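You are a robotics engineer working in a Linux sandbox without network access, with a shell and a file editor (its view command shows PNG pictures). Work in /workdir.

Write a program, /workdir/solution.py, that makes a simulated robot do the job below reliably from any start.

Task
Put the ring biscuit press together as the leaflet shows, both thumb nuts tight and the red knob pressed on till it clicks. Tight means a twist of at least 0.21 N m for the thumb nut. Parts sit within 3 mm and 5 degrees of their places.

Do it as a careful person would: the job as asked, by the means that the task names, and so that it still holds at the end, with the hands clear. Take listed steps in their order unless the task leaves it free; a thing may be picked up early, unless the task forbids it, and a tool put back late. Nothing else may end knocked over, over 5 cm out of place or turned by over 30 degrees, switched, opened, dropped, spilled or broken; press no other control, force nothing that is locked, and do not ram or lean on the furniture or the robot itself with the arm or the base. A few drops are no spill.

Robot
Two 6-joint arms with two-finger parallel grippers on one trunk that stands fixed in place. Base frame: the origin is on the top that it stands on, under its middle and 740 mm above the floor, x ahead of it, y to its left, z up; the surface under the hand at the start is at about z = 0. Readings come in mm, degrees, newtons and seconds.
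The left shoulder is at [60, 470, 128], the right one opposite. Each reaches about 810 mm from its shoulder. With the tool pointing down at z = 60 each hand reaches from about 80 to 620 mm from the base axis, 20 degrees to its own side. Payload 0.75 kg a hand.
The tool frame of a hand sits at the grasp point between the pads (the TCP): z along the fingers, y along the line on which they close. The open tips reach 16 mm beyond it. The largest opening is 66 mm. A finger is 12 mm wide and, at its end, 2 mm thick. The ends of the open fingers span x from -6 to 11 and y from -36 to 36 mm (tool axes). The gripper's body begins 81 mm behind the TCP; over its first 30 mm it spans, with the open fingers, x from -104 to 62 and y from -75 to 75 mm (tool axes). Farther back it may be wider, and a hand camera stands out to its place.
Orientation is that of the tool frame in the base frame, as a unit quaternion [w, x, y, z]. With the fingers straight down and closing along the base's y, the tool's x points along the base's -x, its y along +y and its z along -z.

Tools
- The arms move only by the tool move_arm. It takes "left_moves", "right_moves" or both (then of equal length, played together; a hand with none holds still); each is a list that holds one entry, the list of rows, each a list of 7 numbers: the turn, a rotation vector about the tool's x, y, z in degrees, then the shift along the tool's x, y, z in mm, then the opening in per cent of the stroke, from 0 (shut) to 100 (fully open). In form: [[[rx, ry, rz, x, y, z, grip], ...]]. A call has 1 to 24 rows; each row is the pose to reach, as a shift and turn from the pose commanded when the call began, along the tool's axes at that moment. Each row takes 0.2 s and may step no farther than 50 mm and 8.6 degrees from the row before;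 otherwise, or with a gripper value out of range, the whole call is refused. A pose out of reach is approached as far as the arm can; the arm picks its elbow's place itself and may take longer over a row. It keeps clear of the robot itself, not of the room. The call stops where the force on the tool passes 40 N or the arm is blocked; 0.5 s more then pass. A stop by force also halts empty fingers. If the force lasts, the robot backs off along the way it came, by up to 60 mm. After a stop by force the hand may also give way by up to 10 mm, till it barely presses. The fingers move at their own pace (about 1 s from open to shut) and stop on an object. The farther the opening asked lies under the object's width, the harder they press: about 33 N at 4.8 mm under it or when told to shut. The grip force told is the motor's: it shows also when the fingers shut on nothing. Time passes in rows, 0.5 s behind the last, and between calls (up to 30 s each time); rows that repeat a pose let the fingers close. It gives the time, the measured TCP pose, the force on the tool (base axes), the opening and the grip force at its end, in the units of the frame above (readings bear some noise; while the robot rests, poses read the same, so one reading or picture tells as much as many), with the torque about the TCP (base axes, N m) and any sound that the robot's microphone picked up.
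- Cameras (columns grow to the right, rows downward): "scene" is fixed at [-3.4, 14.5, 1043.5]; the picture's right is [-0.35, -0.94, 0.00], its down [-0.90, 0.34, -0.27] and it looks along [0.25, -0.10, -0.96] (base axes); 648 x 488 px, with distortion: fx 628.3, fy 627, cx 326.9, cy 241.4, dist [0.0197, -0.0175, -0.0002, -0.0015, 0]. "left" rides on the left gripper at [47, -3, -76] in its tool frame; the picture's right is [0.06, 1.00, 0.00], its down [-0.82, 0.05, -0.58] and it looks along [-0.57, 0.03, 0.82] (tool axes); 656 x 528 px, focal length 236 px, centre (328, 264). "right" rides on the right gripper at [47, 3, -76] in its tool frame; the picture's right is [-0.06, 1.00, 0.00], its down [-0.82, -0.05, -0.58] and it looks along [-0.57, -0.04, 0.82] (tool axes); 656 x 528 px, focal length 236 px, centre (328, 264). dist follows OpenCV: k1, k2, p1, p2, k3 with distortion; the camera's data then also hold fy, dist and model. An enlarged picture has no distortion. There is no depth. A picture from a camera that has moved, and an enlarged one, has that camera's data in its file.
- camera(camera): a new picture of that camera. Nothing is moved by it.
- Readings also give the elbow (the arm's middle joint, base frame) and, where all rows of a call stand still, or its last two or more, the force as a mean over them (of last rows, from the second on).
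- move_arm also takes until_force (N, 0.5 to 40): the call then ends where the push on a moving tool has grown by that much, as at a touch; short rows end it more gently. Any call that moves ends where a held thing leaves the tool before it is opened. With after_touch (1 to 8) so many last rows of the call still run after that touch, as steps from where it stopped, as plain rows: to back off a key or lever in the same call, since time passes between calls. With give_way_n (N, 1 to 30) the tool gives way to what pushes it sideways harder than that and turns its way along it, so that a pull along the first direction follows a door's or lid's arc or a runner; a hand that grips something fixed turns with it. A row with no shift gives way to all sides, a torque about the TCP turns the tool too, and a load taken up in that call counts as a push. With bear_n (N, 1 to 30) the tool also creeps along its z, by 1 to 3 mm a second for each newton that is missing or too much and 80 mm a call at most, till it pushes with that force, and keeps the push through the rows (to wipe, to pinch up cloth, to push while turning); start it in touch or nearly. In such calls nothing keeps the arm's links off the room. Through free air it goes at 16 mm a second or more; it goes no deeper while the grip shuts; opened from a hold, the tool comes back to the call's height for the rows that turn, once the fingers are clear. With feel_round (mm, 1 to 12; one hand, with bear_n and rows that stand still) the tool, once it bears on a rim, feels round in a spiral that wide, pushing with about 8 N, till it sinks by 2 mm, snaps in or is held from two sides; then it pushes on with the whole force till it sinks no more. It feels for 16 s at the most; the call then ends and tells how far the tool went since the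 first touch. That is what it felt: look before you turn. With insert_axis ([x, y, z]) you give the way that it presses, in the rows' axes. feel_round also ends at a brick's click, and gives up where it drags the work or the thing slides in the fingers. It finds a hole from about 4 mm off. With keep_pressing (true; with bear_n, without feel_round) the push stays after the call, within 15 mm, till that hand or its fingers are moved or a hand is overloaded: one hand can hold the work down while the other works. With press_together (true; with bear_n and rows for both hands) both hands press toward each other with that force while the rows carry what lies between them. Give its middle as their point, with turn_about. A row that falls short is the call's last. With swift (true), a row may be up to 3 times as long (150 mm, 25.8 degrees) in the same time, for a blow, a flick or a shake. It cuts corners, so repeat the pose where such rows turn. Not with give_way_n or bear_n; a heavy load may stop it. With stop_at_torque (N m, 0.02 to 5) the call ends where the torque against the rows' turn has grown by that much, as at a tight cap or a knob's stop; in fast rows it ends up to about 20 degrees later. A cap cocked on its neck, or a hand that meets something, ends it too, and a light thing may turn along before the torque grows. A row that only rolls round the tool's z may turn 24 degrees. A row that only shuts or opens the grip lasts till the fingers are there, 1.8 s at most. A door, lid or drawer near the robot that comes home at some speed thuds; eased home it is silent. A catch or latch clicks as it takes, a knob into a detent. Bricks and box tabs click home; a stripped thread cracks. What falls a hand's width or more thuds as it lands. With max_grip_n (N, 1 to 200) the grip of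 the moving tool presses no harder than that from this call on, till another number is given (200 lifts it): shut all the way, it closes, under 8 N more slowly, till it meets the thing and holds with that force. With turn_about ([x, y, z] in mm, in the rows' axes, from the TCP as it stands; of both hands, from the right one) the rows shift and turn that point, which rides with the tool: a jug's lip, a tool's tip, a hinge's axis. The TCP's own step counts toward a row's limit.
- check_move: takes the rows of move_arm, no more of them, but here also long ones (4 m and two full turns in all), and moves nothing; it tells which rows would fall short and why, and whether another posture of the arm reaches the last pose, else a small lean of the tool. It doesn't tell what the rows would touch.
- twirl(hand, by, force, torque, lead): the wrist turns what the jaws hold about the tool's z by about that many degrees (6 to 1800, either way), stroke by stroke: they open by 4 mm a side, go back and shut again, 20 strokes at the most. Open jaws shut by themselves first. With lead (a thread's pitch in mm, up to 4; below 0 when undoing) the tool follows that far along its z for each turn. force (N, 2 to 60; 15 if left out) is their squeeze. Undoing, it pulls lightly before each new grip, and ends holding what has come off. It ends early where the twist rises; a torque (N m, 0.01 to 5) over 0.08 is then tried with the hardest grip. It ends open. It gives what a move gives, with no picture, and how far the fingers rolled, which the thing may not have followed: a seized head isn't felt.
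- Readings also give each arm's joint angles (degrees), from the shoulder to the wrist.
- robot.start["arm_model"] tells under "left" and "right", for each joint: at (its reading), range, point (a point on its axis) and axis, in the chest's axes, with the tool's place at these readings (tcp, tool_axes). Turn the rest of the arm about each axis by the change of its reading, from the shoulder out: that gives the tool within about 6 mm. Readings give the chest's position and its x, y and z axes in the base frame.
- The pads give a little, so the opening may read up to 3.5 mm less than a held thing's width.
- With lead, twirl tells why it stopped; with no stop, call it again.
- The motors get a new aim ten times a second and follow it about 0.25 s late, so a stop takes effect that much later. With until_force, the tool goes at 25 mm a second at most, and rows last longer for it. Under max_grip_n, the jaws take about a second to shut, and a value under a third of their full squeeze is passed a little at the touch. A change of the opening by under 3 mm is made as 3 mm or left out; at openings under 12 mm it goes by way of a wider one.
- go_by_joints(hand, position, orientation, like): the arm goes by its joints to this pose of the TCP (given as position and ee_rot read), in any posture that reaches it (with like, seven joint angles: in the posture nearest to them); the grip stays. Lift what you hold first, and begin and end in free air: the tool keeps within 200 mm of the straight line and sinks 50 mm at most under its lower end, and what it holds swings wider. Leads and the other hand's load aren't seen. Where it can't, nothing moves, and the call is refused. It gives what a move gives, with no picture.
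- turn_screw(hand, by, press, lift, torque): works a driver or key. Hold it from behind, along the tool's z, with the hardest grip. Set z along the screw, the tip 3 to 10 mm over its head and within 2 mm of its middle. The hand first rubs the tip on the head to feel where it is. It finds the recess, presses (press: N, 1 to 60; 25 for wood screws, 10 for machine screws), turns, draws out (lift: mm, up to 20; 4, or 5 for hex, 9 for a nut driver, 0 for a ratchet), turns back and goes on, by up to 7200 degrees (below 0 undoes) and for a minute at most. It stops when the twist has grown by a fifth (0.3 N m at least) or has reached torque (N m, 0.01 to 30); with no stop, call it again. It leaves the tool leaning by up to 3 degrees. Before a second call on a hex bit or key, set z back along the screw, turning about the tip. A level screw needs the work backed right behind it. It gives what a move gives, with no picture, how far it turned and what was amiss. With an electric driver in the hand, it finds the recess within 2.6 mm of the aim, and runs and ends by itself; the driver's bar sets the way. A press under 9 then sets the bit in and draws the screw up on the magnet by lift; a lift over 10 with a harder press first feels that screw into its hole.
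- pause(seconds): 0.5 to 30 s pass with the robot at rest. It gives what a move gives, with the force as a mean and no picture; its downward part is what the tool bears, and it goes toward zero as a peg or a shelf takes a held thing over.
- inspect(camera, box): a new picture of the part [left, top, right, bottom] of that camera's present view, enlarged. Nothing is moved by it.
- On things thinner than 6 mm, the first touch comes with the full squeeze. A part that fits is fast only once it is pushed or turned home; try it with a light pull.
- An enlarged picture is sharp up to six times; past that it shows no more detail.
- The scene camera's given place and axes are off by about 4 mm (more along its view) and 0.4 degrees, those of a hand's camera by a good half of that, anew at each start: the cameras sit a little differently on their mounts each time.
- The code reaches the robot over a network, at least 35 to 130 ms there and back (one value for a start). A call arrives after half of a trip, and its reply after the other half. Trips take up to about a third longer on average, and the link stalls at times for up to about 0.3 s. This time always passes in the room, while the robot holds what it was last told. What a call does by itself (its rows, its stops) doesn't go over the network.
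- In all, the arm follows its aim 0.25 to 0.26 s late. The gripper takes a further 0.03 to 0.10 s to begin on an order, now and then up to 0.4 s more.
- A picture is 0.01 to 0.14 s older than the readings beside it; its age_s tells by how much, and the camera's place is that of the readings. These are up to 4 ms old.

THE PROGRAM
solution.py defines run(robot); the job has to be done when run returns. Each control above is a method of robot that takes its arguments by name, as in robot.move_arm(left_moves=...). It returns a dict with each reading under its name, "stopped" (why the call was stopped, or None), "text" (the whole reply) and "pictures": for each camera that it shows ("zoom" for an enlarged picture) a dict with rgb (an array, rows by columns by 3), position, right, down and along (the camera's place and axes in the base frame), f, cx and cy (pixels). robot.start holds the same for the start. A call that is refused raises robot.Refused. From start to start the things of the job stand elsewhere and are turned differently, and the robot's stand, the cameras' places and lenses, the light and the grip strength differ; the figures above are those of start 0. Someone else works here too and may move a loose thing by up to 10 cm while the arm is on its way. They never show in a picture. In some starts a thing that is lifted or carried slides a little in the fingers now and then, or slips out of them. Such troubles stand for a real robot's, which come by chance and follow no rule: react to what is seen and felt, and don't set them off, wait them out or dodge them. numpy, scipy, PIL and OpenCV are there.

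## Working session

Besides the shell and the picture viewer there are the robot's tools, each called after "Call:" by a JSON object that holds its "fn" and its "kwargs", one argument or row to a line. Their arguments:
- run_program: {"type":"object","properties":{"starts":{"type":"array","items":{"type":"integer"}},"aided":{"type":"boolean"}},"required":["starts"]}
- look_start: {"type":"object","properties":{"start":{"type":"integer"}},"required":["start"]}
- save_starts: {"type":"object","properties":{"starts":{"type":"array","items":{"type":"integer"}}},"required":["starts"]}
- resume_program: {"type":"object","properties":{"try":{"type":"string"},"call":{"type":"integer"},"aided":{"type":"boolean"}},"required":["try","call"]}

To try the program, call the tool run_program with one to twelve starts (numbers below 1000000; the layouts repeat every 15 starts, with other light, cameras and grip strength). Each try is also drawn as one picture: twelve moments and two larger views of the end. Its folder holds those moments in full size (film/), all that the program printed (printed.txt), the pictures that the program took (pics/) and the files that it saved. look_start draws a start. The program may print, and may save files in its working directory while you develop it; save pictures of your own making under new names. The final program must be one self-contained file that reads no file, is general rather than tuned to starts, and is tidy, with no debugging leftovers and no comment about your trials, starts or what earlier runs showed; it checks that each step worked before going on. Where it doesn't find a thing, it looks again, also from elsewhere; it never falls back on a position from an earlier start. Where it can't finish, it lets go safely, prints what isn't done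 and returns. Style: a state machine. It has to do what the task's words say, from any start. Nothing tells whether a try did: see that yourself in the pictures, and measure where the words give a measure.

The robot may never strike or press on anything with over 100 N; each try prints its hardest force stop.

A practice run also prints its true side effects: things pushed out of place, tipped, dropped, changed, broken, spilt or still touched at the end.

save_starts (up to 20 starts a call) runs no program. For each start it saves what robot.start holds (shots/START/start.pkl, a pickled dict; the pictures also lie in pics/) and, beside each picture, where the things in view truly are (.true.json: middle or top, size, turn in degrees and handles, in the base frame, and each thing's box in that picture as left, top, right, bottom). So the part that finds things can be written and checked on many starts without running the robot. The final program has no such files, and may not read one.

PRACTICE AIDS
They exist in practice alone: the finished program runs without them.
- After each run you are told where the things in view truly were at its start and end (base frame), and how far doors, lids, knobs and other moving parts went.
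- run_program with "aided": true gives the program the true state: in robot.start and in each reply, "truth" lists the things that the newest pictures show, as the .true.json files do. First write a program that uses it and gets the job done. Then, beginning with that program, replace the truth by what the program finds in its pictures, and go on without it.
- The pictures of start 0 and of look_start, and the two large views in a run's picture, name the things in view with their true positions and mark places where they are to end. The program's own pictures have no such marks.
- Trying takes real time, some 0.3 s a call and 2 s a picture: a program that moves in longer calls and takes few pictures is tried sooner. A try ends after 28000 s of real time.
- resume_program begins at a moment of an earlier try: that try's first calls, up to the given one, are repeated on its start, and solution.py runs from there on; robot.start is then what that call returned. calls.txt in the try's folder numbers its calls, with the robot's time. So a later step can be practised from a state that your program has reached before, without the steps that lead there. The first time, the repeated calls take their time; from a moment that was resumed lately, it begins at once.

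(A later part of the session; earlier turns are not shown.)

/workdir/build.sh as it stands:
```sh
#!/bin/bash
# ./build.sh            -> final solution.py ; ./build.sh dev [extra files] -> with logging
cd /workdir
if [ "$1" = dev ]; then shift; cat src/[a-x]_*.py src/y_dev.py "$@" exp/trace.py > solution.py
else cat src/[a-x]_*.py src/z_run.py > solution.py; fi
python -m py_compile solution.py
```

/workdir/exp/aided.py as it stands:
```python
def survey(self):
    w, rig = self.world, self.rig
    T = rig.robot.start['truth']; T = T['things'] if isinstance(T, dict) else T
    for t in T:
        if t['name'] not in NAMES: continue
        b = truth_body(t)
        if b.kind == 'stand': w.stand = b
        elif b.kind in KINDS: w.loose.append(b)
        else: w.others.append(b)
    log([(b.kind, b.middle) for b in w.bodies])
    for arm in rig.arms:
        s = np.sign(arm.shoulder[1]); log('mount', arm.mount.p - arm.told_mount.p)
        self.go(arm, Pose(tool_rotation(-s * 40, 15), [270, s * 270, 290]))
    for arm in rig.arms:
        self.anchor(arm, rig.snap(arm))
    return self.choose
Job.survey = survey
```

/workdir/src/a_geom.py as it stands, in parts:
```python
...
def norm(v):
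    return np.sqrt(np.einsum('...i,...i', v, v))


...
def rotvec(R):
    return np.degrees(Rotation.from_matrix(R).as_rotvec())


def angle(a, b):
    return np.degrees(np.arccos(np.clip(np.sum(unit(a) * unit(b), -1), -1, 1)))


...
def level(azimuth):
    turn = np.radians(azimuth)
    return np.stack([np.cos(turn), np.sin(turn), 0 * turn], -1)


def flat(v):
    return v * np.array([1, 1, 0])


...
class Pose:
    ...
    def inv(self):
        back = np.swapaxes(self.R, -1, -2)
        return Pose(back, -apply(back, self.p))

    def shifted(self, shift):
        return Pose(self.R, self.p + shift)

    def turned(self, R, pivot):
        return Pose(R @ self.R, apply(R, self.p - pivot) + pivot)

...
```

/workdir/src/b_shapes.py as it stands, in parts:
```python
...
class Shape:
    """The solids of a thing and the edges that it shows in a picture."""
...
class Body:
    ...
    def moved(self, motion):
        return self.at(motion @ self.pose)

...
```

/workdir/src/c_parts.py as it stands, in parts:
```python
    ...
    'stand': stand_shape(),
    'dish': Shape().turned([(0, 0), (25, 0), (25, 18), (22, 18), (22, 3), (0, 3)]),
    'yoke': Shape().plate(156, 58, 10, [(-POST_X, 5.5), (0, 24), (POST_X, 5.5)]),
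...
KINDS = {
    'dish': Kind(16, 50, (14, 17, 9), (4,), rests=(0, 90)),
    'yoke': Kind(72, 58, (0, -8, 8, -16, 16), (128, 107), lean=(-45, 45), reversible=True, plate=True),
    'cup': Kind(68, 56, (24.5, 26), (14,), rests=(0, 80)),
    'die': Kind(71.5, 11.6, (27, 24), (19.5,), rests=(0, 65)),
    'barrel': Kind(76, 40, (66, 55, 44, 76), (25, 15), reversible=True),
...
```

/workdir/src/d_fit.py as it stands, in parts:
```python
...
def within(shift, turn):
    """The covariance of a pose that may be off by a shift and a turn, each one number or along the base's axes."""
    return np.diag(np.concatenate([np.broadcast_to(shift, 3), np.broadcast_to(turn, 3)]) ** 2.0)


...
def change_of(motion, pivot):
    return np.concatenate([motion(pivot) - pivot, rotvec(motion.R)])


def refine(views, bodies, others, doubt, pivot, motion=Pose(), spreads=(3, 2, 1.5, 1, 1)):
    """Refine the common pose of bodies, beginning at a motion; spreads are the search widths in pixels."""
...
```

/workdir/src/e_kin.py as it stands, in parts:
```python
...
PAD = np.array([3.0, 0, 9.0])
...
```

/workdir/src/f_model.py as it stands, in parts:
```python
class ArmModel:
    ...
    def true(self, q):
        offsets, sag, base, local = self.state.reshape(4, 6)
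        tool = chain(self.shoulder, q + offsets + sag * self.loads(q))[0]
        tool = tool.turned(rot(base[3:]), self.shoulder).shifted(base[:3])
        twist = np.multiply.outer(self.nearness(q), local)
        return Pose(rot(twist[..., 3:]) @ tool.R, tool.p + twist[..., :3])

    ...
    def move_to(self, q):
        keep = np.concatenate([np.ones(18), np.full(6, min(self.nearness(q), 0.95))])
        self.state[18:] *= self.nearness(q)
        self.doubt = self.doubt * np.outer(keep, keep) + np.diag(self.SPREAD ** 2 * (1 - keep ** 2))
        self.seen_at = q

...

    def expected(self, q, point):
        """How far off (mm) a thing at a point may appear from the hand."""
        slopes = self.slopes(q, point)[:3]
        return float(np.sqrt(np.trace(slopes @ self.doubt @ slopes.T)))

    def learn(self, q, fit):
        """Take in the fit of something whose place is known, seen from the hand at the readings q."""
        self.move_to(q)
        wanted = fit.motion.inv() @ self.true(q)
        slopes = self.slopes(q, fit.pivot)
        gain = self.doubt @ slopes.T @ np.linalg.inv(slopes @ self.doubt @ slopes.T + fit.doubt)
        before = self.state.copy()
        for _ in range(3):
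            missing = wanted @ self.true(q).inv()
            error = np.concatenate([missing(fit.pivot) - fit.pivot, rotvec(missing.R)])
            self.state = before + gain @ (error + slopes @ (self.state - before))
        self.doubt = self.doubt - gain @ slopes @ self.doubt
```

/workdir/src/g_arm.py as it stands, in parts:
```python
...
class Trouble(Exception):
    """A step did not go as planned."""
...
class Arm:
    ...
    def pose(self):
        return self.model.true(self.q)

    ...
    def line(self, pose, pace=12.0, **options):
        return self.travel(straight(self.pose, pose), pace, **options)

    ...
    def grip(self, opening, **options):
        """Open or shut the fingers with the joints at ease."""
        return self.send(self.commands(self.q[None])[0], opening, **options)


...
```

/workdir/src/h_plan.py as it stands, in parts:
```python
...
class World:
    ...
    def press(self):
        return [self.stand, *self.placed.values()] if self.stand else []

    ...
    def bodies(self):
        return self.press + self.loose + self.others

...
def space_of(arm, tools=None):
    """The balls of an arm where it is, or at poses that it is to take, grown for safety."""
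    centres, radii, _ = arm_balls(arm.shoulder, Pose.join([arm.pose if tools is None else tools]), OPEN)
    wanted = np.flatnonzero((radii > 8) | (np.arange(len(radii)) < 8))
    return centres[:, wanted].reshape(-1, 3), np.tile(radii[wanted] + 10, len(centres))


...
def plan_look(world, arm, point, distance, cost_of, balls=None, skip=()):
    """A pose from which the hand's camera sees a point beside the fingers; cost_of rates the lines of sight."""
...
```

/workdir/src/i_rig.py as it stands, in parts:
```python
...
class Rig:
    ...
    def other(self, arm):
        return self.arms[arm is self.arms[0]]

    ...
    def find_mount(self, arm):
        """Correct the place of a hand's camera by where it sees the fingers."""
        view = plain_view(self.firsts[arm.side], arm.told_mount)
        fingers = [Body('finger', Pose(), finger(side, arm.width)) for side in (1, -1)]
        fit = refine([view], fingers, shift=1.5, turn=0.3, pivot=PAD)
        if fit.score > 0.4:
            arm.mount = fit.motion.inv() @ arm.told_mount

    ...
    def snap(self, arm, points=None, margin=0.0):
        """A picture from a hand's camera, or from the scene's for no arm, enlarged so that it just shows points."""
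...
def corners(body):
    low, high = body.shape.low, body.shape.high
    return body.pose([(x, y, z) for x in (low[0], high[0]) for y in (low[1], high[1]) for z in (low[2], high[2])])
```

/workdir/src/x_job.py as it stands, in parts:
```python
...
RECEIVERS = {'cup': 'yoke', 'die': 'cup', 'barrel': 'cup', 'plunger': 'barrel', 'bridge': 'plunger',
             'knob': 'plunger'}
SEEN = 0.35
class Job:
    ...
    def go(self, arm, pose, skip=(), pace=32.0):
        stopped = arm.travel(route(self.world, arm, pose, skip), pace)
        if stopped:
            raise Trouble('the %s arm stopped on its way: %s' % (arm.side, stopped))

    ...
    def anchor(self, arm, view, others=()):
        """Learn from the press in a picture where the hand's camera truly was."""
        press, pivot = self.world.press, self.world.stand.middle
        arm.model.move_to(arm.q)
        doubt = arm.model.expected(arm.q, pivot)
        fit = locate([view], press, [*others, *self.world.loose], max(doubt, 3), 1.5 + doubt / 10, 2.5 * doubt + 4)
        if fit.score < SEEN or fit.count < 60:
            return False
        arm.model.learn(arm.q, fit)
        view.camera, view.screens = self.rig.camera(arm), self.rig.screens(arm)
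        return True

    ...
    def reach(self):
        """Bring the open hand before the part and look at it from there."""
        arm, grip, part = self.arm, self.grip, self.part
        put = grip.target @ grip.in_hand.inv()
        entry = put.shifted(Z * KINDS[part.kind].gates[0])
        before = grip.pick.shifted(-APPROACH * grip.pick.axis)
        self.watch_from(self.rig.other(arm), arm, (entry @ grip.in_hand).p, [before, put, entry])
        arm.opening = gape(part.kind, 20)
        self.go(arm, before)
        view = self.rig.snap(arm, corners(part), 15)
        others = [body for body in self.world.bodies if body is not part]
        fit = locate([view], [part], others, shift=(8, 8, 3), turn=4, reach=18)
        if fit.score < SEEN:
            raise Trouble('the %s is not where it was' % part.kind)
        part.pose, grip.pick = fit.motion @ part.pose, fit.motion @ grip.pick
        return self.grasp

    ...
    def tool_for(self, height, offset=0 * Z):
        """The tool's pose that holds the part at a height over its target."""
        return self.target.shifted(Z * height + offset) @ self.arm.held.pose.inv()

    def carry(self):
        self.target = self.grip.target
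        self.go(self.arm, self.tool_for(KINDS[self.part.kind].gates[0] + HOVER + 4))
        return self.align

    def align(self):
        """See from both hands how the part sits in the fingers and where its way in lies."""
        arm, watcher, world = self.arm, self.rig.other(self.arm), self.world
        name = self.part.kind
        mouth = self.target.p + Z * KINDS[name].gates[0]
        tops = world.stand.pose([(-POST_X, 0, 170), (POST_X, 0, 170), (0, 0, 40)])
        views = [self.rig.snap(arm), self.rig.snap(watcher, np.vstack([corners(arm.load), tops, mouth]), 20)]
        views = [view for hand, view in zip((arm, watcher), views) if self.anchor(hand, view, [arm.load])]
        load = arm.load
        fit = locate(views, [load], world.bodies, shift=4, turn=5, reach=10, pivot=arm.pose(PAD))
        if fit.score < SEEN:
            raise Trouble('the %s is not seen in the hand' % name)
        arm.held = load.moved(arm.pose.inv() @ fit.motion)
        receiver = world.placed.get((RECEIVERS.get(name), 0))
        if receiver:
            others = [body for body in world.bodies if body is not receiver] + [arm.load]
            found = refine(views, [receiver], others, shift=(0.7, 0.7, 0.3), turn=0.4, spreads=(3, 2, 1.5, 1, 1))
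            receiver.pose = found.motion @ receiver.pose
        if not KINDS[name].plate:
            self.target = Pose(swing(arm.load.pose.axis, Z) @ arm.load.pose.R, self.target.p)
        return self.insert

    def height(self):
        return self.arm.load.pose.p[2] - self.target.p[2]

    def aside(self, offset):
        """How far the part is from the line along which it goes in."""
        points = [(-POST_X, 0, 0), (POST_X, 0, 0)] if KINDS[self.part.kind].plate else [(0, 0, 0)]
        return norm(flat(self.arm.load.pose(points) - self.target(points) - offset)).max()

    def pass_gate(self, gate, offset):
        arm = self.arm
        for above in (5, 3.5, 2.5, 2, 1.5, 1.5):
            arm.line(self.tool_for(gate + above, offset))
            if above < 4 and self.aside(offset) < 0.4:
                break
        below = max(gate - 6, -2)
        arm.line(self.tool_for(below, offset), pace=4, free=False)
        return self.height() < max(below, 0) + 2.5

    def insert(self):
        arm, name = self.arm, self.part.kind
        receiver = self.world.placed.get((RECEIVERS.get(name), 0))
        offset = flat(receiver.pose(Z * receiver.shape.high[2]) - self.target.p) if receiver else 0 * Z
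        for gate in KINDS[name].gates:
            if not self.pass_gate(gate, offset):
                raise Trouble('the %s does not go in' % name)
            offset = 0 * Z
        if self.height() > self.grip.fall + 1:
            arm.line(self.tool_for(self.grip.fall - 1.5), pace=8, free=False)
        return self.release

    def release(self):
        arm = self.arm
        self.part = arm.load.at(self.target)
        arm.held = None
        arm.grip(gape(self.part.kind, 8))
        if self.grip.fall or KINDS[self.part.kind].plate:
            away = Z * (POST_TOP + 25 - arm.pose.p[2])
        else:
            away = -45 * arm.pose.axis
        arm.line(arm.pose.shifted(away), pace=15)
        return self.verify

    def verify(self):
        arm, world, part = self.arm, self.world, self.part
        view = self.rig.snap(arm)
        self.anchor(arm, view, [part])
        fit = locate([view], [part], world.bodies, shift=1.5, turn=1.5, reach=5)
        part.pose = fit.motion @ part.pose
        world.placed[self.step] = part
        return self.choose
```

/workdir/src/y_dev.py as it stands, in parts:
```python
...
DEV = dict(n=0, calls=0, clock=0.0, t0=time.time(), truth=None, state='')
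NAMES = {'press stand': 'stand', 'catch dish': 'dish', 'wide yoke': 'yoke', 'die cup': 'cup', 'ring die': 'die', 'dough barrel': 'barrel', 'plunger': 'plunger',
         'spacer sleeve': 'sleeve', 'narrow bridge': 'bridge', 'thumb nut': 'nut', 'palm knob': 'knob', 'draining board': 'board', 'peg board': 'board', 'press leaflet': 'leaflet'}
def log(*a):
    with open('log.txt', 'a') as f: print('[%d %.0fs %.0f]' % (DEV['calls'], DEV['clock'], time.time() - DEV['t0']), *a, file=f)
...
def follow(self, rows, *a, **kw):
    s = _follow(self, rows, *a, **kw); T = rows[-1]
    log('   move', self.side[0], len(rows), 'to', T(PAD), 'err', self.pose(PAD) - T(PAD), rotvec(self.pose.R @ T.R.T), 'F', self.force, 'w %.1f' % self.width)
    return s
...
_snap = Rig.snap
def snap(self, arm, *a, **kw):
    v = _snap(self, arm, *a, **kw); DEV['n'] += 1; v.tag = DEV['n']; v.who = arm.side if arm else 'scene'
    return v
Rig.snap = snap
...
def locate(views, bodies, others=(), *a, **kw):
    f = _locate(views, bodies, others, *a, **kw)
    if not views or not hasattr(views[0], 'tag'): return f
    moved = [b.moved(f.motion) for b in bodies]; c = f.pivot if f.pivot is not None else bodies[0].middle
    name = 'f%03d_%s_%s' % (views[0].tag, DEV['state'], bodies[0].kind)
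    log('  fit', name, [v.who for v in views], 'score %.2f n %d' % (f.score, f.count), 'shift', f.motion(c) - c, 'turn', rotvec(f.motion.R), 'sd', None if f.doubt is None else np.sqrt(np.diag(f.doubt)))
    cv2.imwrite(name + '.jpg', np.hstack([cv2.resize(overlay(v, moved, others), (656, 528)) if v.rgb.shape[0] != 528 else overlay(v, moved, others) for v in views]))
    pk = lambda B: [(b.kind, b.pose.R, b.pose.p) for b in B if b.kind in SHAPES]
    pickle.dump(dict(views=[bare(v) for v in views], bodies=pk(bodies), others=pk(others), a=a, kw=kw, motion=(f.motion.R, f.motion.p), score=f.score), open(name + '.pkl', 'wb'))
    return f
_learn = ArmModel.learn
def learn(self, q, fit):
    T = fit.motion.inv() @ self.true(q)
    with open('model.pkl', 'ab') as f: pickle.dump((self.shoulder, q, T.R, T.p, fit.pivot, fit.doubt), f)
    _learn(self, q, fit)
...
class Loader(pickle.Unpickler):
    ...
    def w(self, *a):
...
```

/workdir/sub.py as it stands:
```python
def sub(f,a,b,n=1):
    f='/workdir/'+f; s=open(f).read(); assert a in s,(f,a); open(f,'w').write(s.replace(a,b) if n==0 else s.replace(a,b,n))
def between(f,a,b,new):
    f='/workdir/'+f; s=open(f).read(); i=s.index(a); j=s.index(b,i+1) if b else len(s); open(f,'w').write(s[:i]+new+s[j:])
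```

```bash
cd /workdir && python - <<'EOF'
from sub import *
between('src/f_model.py','    def expected(self','    def learn(self','''    def expected(self, q, point):
        """The covariance with which a thing at a point may appear shifted and turned from the hand."""
        self.move_to(q)
        slopes = self.slopes(q, point)
        return 2 * slopes @ self.doubt @ slopes.T + within(1.5, 0.4)

''')
sub('src/f_model.py','''        self.move_to(q)
        wanted = fit''','''        wanted = fit''')
sub('src/f_model.py','''            missing = wanted @ self.true(q).inv()
            error = np.concatenate([missing(fit.pivot) - fit.pivot, rotvec(missing.R)])
''','''            error = change_of(wanted @ self.true(q).inv(), fit.pivot)
''')
sub('src/i_rig.py',"refine([view], fingers, shift=1.5, turn=0.3, pivot=PAD)","refine([view], fingers, (), within(1.5, 0.3), PAD, spreads=(6, 4, 2.5, 1.5, 1, 1))")
f='src/x_job.py'
between(f,"        press, pivot = self.world.press","        if fit.score < SEEN or fit.count","""        press = self.world.press
        fit = locate([view], press, [*others, *self.world.loose], arm.model.expected(arm.q, press[0].middle))
""")
sub(f,"locate([view], [part], others, shift=(8, 8, 3), turn=4, reach=18)","locate([view], [part], others, within((7, 7, 3), 4))")
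sub(f,"locate(views, [load], world.bodies, shift=4, turn=5, reach=10, pivot=arm.pose(PAD))","locate(views, [load], world.bodies, within(3, 4), arm.pose(PAD))")
sub(f,"refine(views, [receiver], others, shift=(0.7, 0.7, 0.3), turn=0.4, spreads=(3, 2, 1.5, 1, 1))","refine(views, [receiver], others, within((0.7, 0.7, 0.3), 0.4), receiver.middle)")
sub(f,"locate([view], [part], world.bodies, shift=1.5, turn=1.5, reach=5)","locate([view], [part], world.bodies, within(1.5, 1.5))")
sub('src/y_dev.py',"""    v = _snap(self, arm, *a, **kw); DEV['n'] += 1; v.tag = DEV['n']; v.who = arm.side if arm else 'scene'
""","""    DEV['truth'] = None
    v = _snap(self, arm, *a, **kw); DEV['n'] += 1; v.tag = DEV['n']; v.who = arm.side if arm else 'scene'
    T = DEV['truth']; T = T['things'] if isinstance(T, dict) else T or []
    for t in T: DEV.setdefault('known', {}).setdefault(NAMES.get(t['name']), []).append((DEV['calls'], t))
""")
sub('src/y_dev.py',"""    cv2.imwrite(name + '.jpg'""","""    T = [t for n, t in DEV.get('known', {}).get(bodies[0].kind, []) if n > DEV['calls'] - len(views) - 1]
    if T and bodies[0].kind != 'stand':
        t = min(T, key=lambda t: norm(t['centre'] - moved[0].middle)); log('      truth', t['centre'], 'tilt', t['tilt'], 'yaw', t['yaw'], 'mine-truth', moved[0].middle - t['centre'], 'tilt %.1f' % angle(moved[0].pose.axis, Z))
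    cv2.imwrite(name + '.jpg'""")
sub('exp/aided.py',"""    for arm in rig.arms:
        self.anchor(arm, rig.snap(arm))
""","""    for arm in rig.arms:
        self.go(arm, plan_look(w, arm, w.stand.middle, 300, lambda sights: ((angle(sights, -Z) - 50) / 20) ** 2, space_of(rig.other(arm))))
        self.anchor(arm, rig.snap(arm, corners(w.stand), 20))
""")
EOF
sed -i 's/^fake=.*/fake=lambda views,bodies,*a,**k:Fit(Pose(),0.8,300,np.eye(6)*0.1,bodies[0].middle)/' exp/mock.py
./build.sh dev exp/aided.py && timeout 550 python exp/mock.py 7 | tail
```

```text
start 7 sim 339 pics 50 cpu 44 placed 12
```

```bash
cd /workdir && python - <<'EOF'
from sub import *
f='src/x_job.py'
between(f,"    def pass_gate(self","    def release(self",'''    def pass_gate(self, gate, offset):
        arm = self.arm
        for above in (5, 3.5, 2.5, 2, 1.5, 1.5):
            arm.line(self.tool_for(gate + above, offset))
            if above < 4 and self.aside(offset) < 0.4:
                break
        below = max(gate - 6, -2)
        arm.line(self.tool_for(below, offset), pace=4, free=False)
        for width in (1.2, 2.4)[:self.attempts]:
            if self.height() < max(below, 0) + 2.5:
                break
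            circles = level(np.arange(22) * 45.0) * width * np.sin(np.linspace(0.3, np.pi, 22))[:, None] ** 0.5
            arm.follow(self.tool_for(below, offset).shifted(circles), free=False)
        return self.height() < max(below, 0) + 2.5

    def insert(self):
        arm, name = self.arm, self.part.kind
        receiver = self.world.placed.get((RECEIVERS.get(name), 0))
        while self.gates:
            first = receiver and len(self.gates) == len(KINDS[name].gates)
            offset = flat(receiver.pose(Z * receiver.shape.high[2]) - self.target.p) if first else 0 * Z
            if not self.pass_gate(self.gates[0], offset):
                self.attempts += 1
                if self.attempts > 3:
                    raise Trouble('the %s does not go in' % name)
                arm.line(self.tool_for(self.gates[0] + 4, offset))
                return self.align
            self.gates.pop(0)
        if self.height() > self.grip.fall + 1:
            arm.line(self.tool_for(self.grip.fall - 1.5), pace=8, free=False)
        return self.release

''')
sub(f,"""        self.target = self.grip.target
""","""        self.target, self.gates, self.attempts = self.grip.target, list(KINDS[self.part.kind].gates), 0
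""")
sub(f,"mouth = self.target.p + Z * KINDS[name].gates[0]","mouth = self.target.p + Z * self.gates[0]")
sub('src/c_parts.py',"""    'dish': Shape().turned([(0, 0), (25, 0), (25, 18)""","""    'dish': Shape().turned([(0, 0), (25, 0), (25, 18)""")
EOF
./build.sh dev exp/aided.py
```

```text
(no output)
```

Call:
{"fn": "run_program", "kwargs": {
  "starts": [7],
  "aided": true
}}

```text
start 7: the program ran to its end; ended at 155 s after 79 calls; force stops 0; side effects: press yoke is still touched; picture: runs/010_start7/film.png
truly, at the start (base frame, mm): press stand middle [313.0, 26.0, 100.0], turned -89.0 degrees; catch dish middle [247.0, -160.0, 17.0], turned -90.0 degrees; wide yoke middle [207.0, 344.0, 13.0], turned -60.0 degrees; die cup middle [247.0, -240.0, 20.0], turned -90.0 degrees; ring die middle [112.0, -151.0, 15.0], turned -178.0 degrees; dough barrel middle [408.0, -226.0, 52.0], turned -72.0 degrees; plunger middle [272.0, -338.0, 72.0], turned -147.0 degrees; spacer sleeve middle [387.0, 348.0, 51.0], turned -91.0 degrees; spacer sleeve middle [386.0, 288.0, 51.0], turned -91.0 degrees; narrow bridge middle [305.0, 283.0, 14.0], turned -92.0 degrees; thumb nut middle [221.0, 177.0, 16.0], turned 132.0 degrees; thumb nut middle [301.0, 173.0, 16.0], turned -21.0 degrees; palm knob middle [325.0, -193.0, 24.0], turned 64.0 degrees; draining board middle [307.0, -230.0, 8.0], turned -90.0 degrees; press leaflet middle [581.0, 15.0, 133.0], turned -90.0 degrees; peg board middle [310.0, 275.0, 14.0], turned -91.0 degrees
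truly, at the end (base frame, mm): press stand middle [313.0, 15.0, 106.0], turned -89.0 degrees; catch dish middle [313.0, 21.0, 34.0], turned -59.0 degrees; wide yoke middle [312.0, 28.0, 209.0], turned 92.0 degrees; die cup middle [247.0, -240.0, 20.0], turned -90.0 degrees; ring die middle [112.0, -151.0, 15.0], turned -178.0 degrees; dough barrel middle [408.0, -226.0, 52.0], turned -72.0 degrees; plunger middle [272.0, -338.0, 72.0], turned -147.0 degrees; spacer sleeve middle [386.0, 348.0, 51.0], turned -91.0 degrees; spacer sleeve middle [385.0, 288.0, 51.0], turned -91.0 degrees; narrow bridge middle [304.0, 283.0, 14.0], turned -92.0 degrees; thumb nut middle [221.0, 177.0, 16.0], turned 132.0 degrees; thumb nut middle [301.0, 173.0, 16.0], turned -21.0 degrees; palm knob middle [325.0, -193.0, 24.0], turned 64.0 degrees; press leaflet middle [581.0, 15.0, 133.0], turned -90.0 degrees; peg board middle [310.0, 274.0, 14.0], turned -91.0 degrees; draining board middle [307.0, -230.0, 8.0], turned -90.0 degrees
Trouble: the yoke does not go in
```

```bash
cd /workdir && cat runs/010_start7/log.txt | cut -c1-200 | tail -n +3
```

```text
[0 0s 0] mount [-0.49  0.83  0.51]
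[1 4s 5]    move l 10 to [269.56 270.37 280.53] err [-0.19  2.55  0.8 ] [-0.31 -0.06 -0.04] F [ 2.5 -4.3  3.9] w 66.0
[1 4s 5] mount [ 0.92 -0.58  0.28]
[2 7s 10]    move r 10 to [ 269.56 -270.37  280.53] err [ 0.36 -1.79 -0.8 ] [ 0.07 -0.39 -0.01] F [2.7 2.6 2.7] w 66.0
[3 11s 16]    move l 12 to [314.31 165.48 256.7 ] err [-0.48 -0.25 -1.1 ] [ 0.2   0.39 -0.12] F [-3.1  2.6 -3.1] w 66.0
[4 11s 19]   fit f001_survey_stand ['left'] score 0.76 n 576 shift [ 0.2  -0.03 -1.49] turn [0.38 0.24 0.99] sd [0.1  0.29 0.4  0.16 0.07 0.09]
[5 16s 25]    move r 9 to [ 279.64 -108.21  257.76] err [-0.79  0.84 -1.08] [-0.52  0.29 -0.02] F [-2.6 -2.7 -2.6] w 66.0
[6 16s 30]   fit f002_survey_stand ['right'] score 0.79 n 602 shift [-1.72  1.84  7.04] turn [ 1.1   0.2  -0.07] sd [0.13 0.31 0.42 0.15 0.08 0.09]
[6 16s 30] STATE choose None
[6 16s 33]   plan dish right cost 2.0 fall 0 pad [ 0.  0. 17.] lean 52 pick q [ 83.  26. 110. -48.  77. 139.] put q [ 80.  41.  79. -60.  64. 109.] at [313.  26.  16.]
[6 16s 33] STATE reach ('dish', 0)
[7 22s 42]    move l 6 to [314.31 165.13 134.2 ] err [-1.36 -1.85 -0.02] [-0.06  0.06  0.02] F [1.6 0.1 2. ] w 66.0
[9 29s 52]    move r 24 to [ 212.65 -140.17   55.44] err [ 1.62 -1.59 -0.63] [-0.59  0.13 -0.32] F [ 0.9 -0.6  1.1] w 66.0
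[10 29s 54]   fit f003_reach_dish ['right'] score 0.83 n 492 shift [-3.    5.54 -2.96] turn [ 0.27 -0.62 -0.  ] sd [0.13 0.07 0.06 0.09 0.07 4.  ]
[10 29s 54]       truth [247.0, -160.0, 17.0] tilt 0 yaw -90.0 mine-truth [-3.    5.54 -2.96] tilt 0.7
[10 29s 54] STATE grasp ('dish', 0)
[11 32s 57]    move r 2 to [ 226.57 -144.66   37.12] err [-1.02  0.93 -0.82] [ 0.13 -0.06  0.21] F [-0.2  1.2  1.4] w 66.0
[12 33s 59]    move r 3 to [ 241.83 -153.32   23.85] err [-0.63  1.55 -0.26] [ 0.11 -0.02  0.24] F [-0.8  1.7  1.2] w 66.0
[13 34s 60]    move r 1 to [ 243.91 -154.5    22.04] err [0.86 0.66 1.35] [ 0.16 -0.02 -0.42] F [-1.2  1.6  1.3] w 66.0
[15 38s 69]    move r 7 to [ 245.11 -154.12   73.31] err [-0.06 -1.05 -4.4 ] [-0.94 -0.17 -0.13] F [ 0.2 -0.1 -2.8] w 48.8
[15 38s 69] STATE carry ('dish', 0)
[16 42s 76]    move r 10 to [313.84  26.    51.25] err [-2.05 -0.31  0.28] [-0.07  0.15  0.09] F [-1.2 -6.5  1.8] w 48.8
[16 42s 76] STATE align ('dish', 0)
[18 42s 81]   fit f004_align_stand ['right'] score 0.81 n 412 shift [-4.98  3.16 -1.12] turn [ 0.35 -0.11  1.03] sd [0.2  0.18 0.09 0.08 0.16 0.17]
[18 42s 81]   fit f005_align_stand ['left'] score 0.77 n 478 shift [-0.21 -1.15  1.11] turn [-0.18 -0.06  0.02] sd [0.09 0.32 0.17 0.12 0.06 0.1 ]
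[18 42s 82]   fit f004_align_dish ['right', 'left'] score 0.84 n 261 shift [0.57 0.69 0.  ] turn [-0.01  0.02 -0.02] sd [0.15 0.16 0.09 0.31 0.27 4.  ]
[18 42s 82]       truth [316.0, 23.0, 46.0] tilt 1 yaw -59.0 mine-truth [ 0.14  0.19 -2.72] tilt 0.6
[18 42s 82]   in hand: pad [ 0.27 -0.71 18.24] axis [-0.8   0.01 -0.61]
[18 42s 82] STATE insert ('dish', 0)
[19 46s 88]    move r 1 to [313.27  25.29  43.24] err [ 2.38 -0.73 -0.98] [-0.49 -0.01  0.07] F [-0.5 -2.9  2. ] w 48.8
[20 47s 90]    move r 1 to [313.27  25.29  41.74] err [ 0.81  0.49 -1.51] [0.18 0.13 0.28] F [ 1.4  6.2 -0.3] w 48.8
[21 48s 91]    move r 1 to [313.27  25.29  40.74] err [-0.26  0.82 -0.19] [ 0.28 -0.03  0.33] F [-0.6 -5.5 -0.2] w 48.8
[22 49s 94]    move r 1 to [313.27  25.29  40.24] err [ 0.72 -0.07  2.85] [ 0.07 -0.27 -0.29] F [-0.7 -6.6  0.8] w 48.8
[23 50s 95]    move r 1 to [313.27  25.29  39.74] err [-0.57  0.17 -0.58] [ 0.23  0.02 -0.08] F [1.1 2.8 1. ] w 48.8
[24 51s 97]    move r 1 to [313.27  25.29  39.74] err [-0.47 -0.15 -0.47] [ 0.13 -0.03 -0.13] F [-1.1 -4.3 -1.5] w 48.8
[25 52s 100]    move r 2 to [313.27  25.29  32.24] err [0.08 0.65 2.67] [ 0.23 -0.14 -0.08] F [-1.1 -0.7  4.5] w 48.8
[25 52s 100]   height 0.7
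[25 52s 100] STATE release ('dish', 0)
[27 55s 104]    move r 3 to [277.95  26.66  62.93] err [-1.93 -0.62 -3.84] [-0.46 -0.11 -0.11] F [ 1.1  4.9 -2.9] w 57.8
[27 55s 104] STATE verify ('dish', 0)
[28 55s 106]   fit f006_verify_stand ['right'] score 0.82 n 444 shift [-0.23 -0.19  0.01] turn [-0.07 -0.15 -0.  ] sd [0.15 0.12 0.1  0.06 0.11 0.11]
[28 55s 107]   fit f006_verify_dish ['right'] score 0.87 n 123 shift [ 0.07  0.81 -0.04] turn [-0.02 -0.01  0.  ] sd [0.88 0.21 0.31 0.51 0.52 1.5 ]
[28 55s 107]       truth [313.0, 26.0, 28.0] tilt 0 yaw -59.0 mine-truth [ 0.07  0.81 -3.04] tilt 0.0
[28 55s 107]   placed [-0.81  0.08 15.96] tilt 0.0
[28 55s 107] STATE choose ('dish', 0)
[28 55s 107]   plan yoke left cost 4.9 fall 34 pad [-0.    0.    9.53] lean 8 pick q [-43. -10. 144.   3.  53.  15.] put q [ -59.   28.   76.   -4.   69. -148.] at [313.  26.  72.]
[28 55s 107] STATE reach ('yoke', 0)
[29 61s 115]    move r 11 to [180.24 -12.18 315.46] err [-5.28 -0.96  1.38] [ 0.18 -0.15  0.37] F [ 1.5  0.6 -3.2] w 57.8
[30 65s 120]    move l 13 to [210.26 338.35  67.1 ] err [0.28 0.5  1.15] [ 0.04 -0.14 -0.29] F [ 3.6 -3.5 -0.5] w 66.0
[31 65s 122]   fit f007_reach_yoke ['left'] score 0.79 n 385 shift [ 1.77  2.04 -2.88] turn [-0.74  0.22 -0.1 ] sd [0.07 0.1  0.22 0.44 0.81 0.07]
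[31 65s 122]       truth [207.0, 344.0, 13.0] tilt 0 yaw -60.0 mine-truth [ 1.77  2.04 -2.88] tilt 0.8
[31 65s 122] STATE grasp ('yoke', 0)
[32 67s 125]    move l 3 to [210.51 343.59  39.46] err [ 0.04 -1.27 -0.78] [-0.27 -0.19  0.07] F [ 0.4 -1.   2.1] w 66.0
[33 69s 127]    move l 3 to [208.99 345.8   17.63] err [0.83 0.24 0.65] [-0.28 -0.06  0.21] F [-0.4 -0.4  3. ] w 66.0
[34 70s 128]    move l 1 to [208.79 346.1   14.65] err [ 0.12 -0.29  0.8 ] [-0.16 -0.51 -0.17] F [ 0.5 -0.8  6.6] w 65.9
[36 73s 136]    move l 7 to [208.81 345.93  65.56] err [ 2.54  1.74 -1.03] [ 0.53 -0.12 -1.87] F [ 3.8  1.8 -7.7] w 57.5
[36 73s 136] STATE carry ('yoke', 0)
[38 82s 147]    move l 33 to [313.    26.17 223.44] err [2.34 7.86 0.49] [ 1.39 -0.1  -0.25] F [-7.3 18.5 -2.3] w 57.5
[38 82s 147] STATE align ('yoke', 0)
[40 82s 151]   fit f008_align_stand ['left'] score 0.61 n 204 shift [0.09 1.11 0.55] turn [ 0.18 -0.21 -0.02] sd [0.3  0.35 2.46 0.49 0.26 0.3 ]
[40 82s 152]   fit f009_align_stand ['right'] score 0.78 n 747 shift [-1.5  -2.6   3.27] turn [2.38 0.06 0.26] sd [0.2  0.08 0.27 0.06 0.08 0.12]
[40 82s 153]   fit f008_align_yoke ['left', 'right'] score 0.50 n 599 shift [ 0.26 -1.85  1.04] turn [17.79  2.13 -0.91] sd [0.1  0.13 0.14 0.17 0.41 0.18]
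[40 82s 153]       truth [315.0, 33.0, 223.0] tilt 19 yaw 90.0 mine-truth [ 1.17  0.74 -4.05] tilt 19.1
[40 82s 153]   in hand: pad [1.58 0.21 8.85] axis [ 0.42 -0.03 -0.91]
[40 82s 153] STATE insert ('yoke', 0)
[41 87s 160]    move l 6 to [312.76  27.57 213.85] err [ 3.94  3.33 -4.37] [ 1.42 -0.67 -0.26] F [0.3 6.5 4.3] w 57.5
[42 88s 162]    move l 1 to [312.76  27.57 212.35] err [ 3.47  1.74 -2.44] [ 0.49 -0.14  0.36] F [3.4 6.6 3.4] w 57.5
[43 90s 164]    move l 1 to [312.76  27.57 211.35] err [ 3.4   0.9  -0.89] [ 0.09 -0.19  0.54] F [3.7 7.4 2.5] w 57.5
[44 91s 166]    move l 1 to [312.76  27.57 210.85] err [ 2.6   1.19 -0.47] [-0.02  0.33  1.  ] F [6.8 4.8 2.1] w 57.5
[45 92s 168]    move l 1 to [312.76  27.57 210.35] err [2.52 1.2  0.03] [0.   0.19 1.12] F [5.1 8.  3.1] w 57.5
[46 93s 170]    move l 1 to [312.76  27.57 210.35] err [2.28 1.3  0.13] [0.07 0.18 0.71] F [ 1.6 14.2 -3.5] w 57.5
[47 94s 172]    move l 3 to [312.76  27.57 202.85] err [2.34 0.42 7.44] [-0.79 -0.91  0.03] F [ 5.7 11.1 11.2] w 57.5
[48 95s 174]    move l 1 to [312.76  27.57 212.85] err [1.26 1.58 0.45] [-0.08 -0.32 -0.02] F [-1.1 16.9 -5.1] w 57.5
[48 95s 174]   height 132.5
[48 95s 174] STATE align ('yoke', 0)
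[50 95s 177]   fit f010_align_stand ['left'] score 0.63 n 266 shift [ 0.64 -1.9   0.75] turn [-0.31 -0.21 -0.01] sd [0.46 0.7  1.61 0.46 0.3  0.4 ]
[50 95s 178]   fit f011_align_stand ['right'] score 0.80 n 740 shift [ 0.2  -3.95  2.34] turn [ 1.87 -0.14  0.34] sd [0.19 0.07 0.26 0.06 0.09 0.12]
[50 95s 180]   fit f010_align_yoke ['left', 'right'] score 0.51 n 613 shift [-0.15  0.73  0.62] turn [10.77  0.58  0.28] sd [0.09 0.13 0.11 0.16 0.34 0.13]
[50 95s 180]       truth [313.0, 29.0, 213.0] tilt 10 yaw 92.0 mine-truth [ 1.25  1.54 -3.81] tilt 11.0
[50 95s 180]   in hand: pad [0.74 0.08 8.38] axis [ 0.58 -0.03 -0.81]
[50 95s 180] STATE insert ('yoke', 0)
[51 100s 185]    move l 2 to [312.91  26.74 213.38] err [-1.02 -2.03 -1.71] [ 0.39 -0.1  -0.35] F [6.  5.6 1.3] w 57.5
[52 101s 187]    move l 1 to [312.91  26.74 211.88] err [-1.18 -0.49 -0.89] [-0.22 -0.17 -0.25] F [5.2 5.8 1.4] w 57.4
[53 102s 189]    move l 1 to [312.91  26.74 210.88] err [-1.02 -0.88  2.28] [-0.07 -0.06 -0.45] F [-5.  16.5 -4.1] w 57.4
[54 103s 191]    move l 1 to [312.91  26.74 210.38] err [-1.29 -1.88  2.67] [-0.12 -0.06 -0.2 ] F [1.8 7.6 3.7] w 57.4
[55 104s 193]    move l 1 to [312.91  26.74 209.88] err [-1.35 -0.92  1.26] [-0.63 -0.23 -0.15] F [2.6 7.3 4.8] w 57.4
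[56 105s 195]    move l 1 to [312.91  26.74 209.88] err [-1.37  0.    1.52] [-0.31 -0.05 -0.12] F [-3.2 14.6 -1.9] w 57.4
[57 107s 198]    move l 3 to [312.91  26.74 202.38] err [-1.04 -0.74  8.29] [-0.81 -0.42 -0.17] F [-0.8 13.2 12.7] w 57.4
[58 112s 208]    move l 22 to [312.91  26.74 202.38] err [-1.01 -0.44  7.8 ] [-0.89 -0.44  0.01] F [-4.8 17.2  2.4] w 57.4
[59 113s 210]    move l 1 to [312.91  26.74 212.38] err [-0.71  0.65 -0.56] [ 0.28 -0.   -0.3 ] F [-4.6 15.9 -2.7] w 57.4
[59 113s 210]   height 131.4
[59 113s 210] STATE align ('yoke', 0)
[61 113s 215]   fit f012_align_stand ['left'] score 0.65 n 294 shift [-0.07 -1.86  0.28] turn [-0.3  -0.04 -0.05] sd [0.59 0.62 1.22 0.39 0.38 0.39]
[61 113s 216]   fit f013_align_stand ['right'] score 0.81 n 735 shift [-0.27 -2.09  0.95] turn [ 1.14 -0.02  0.52] sd [0.2  0.06 0.29 0.06 0.1  0.12]
[61 113s 217]   fit f012_align_yoke ['left', 'right'] score 0.54 n 574 shift [-0.11  0.54  0.31] turn [10.16 -0.63  0.85] sd [0.09 0.12 0.11 0.15 0.35 0.12]
[61 113s 217]       truth [312.0, 27.0, 212.0] tilt 10 yaw 92.0 mine-truth [ 0.97  2.74 -3.86] tilt 10.7
[61 113s 217]   in hand: pad [ 0.15 -0.02  8.18] axis [ 0.72 -0.02 -0.69]
[61 113s 217] STATE insert ('yoke', 0)
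[62 118s 225]    move l 2 to [313.01  26.15 213.18] err [-0.08  0.59 -2.84] [0.46 0.08 0.14] F [3.8 6.3 0. ] w 57.5
[63 119s 227]    move l 1 to [313.01  26.15 211.68] err [ 0.33  0.23 -1.14] [-0.09 -0.03 -0.08] F [ 3.9  6.8 -0.5] w 57.4
[64 120s 229]    move l 1 to [313.01  26.15 210.68] err [0.15 0.23 0.07] [-0.16  0.17  0.19] F [-2.4 12.7 -4.2] w 57.4
[65 121s 231]    move l 3 to [313.01  26.15 202.18] err [ 0.9  -1.68  8.63] [-1.12 -0.21 -0.01] F [ 0.5 12.7 10.8] w 57.4
[66 126s 238]    move l 22 to [313.01  26.15 202.18] err [ 0.53 -1.34  8.16] [-0.85 -0.47  0.37] F [-5.7 16.3  0.8] w 57.4
[67 132s 246]    move l 22 to [313.01  26.15 202.18] err [0.86 0.95 7.09] [-0.85 -0.62  0.44] F [-4.2 16.9  2. ] w 57.4
[68 133s 248]    move l 1 to [313.01  26.15 212.18] err [ 0.77  1.36 -1.27] [0.09 0.19 0.44] F [-4.1 14.9 -5.6] w 57.4
[68 133s 248]   height 130.7
[68 133s 248] STATE align ('yoke', 0)
[70 133s 251]   fit f014_align_stand ['left'] score 0.60 n 233 shift [ 0.32  1.02 -0.22] turn [0.09 0.06 0.  ] sd [0.37 0.3  1.3  0.3  0.26 0.33]
[70 133s 252]   fit f015_align_stand ['right'] score 0.81 n 720 shift [ 0.27 -0.83 -0.45] turn [ 0.38 -0.02  0.52] sd [0.2  0.06 0.31 0.06 0.1  0.13]
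[70 133s 253]   fit f014_align_yoke ['left', 'right'] score 0.54 n 560 shift [0.   0.85 0.46] turn [10.34  0.09 -0.15] sd [0.09 0.11 0.1  0.14 0.35 0.11]
[70 133s 253]       truth [313.0, 27.0, 212.0] tilt 10 yaw 92.0 mine-truth [ 0.9   1.39 -3.65] tilt 10.4
[70 133s 253]   in hand: pad [-0.78  0.    7.88] axis [ 0.83 -0.01 -0.55]
[70 133s 253] STATE insert ('yoke', 0)
[71 138s 259]    move l 3 to [313.01  25.22 212.88] err [ 1.07 -0.12 -2.92] [ 0.29 -0.15  0.24] F [ 4.8  6.9 -0.9] w 57.4
[72 139s 261]    move l 1 to [313.01  25.22 211.38] err [ 0.98 -0.33 -0.59] [0.1  0.03 0.24] F [ 3.5  6.6 -2.7] w 57.4
[73 140s 262]    move l 1 to [313.01  25.22 210.38] err [ 0.82 -0.14  0.85] [-0.09  0.5   0.44] F [ 2.6  9.5 -3.1] w 57.4
[74 141s 264]    move l 1 to [313.01  25.22 209.88] err [ 0.81 -0.06  1.91] [-0.38 -0.03 -0.  ] F [3.  8.9 0.2] w 57.4
[75 142s 266]    move l 1 to [313.01  25.22 209.38] err [ 0.7  -0.05  2.09] [-0.26 -0.14 -0.04] F [ 2.5 10.8  1.4] w 57.4
[76 143s 268]    move l 1 to [313.01  25.22 209.38] err [0.71 0.15 1.39] [-0.26 -0.14 -0.04] F [3.3 9.2 2.9] w 57.4
[77 144s 271]    move l 3 to [313.01  25.22 201.88] err [ 0.72 -0.19  7.83] [-0.99 -0.39 -0.08] F [ 2.2 13.2  7.6] w 57.4
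[78 150s 279]    move l 22 to [313.01  25.22 201.88] err [0.36 0.73 7.14] [-0.44 -0.55 -0.09] F [-4.7 16.   0.3] w 57.4
[79 155s 290]    move l 22 to [313.01  25.22 201.88] err [0.02 1.13 6.78] [-0.62 -0.58  0.21] F [-3.4 14.7 -0.9] w 57.4
[79 155s 290] END cpu 33
```

```bash
cd /workdir/runs/010_start7 && python - <<'EOF'
import cv2,numpy as np
r=cv2.imread
cv2.imwrite('../../view/m.png',np.vstack([np.hstack([r('f007_reach_yoke.jpg'),r('f002_survey_stand.jpg')]),r('f008_align_yoke.jpg'),np.hstack([r('f008_align_stand.jpg'),r('f009_align_stand.jpg')])]))
EOF
```

```text
(no output)
```

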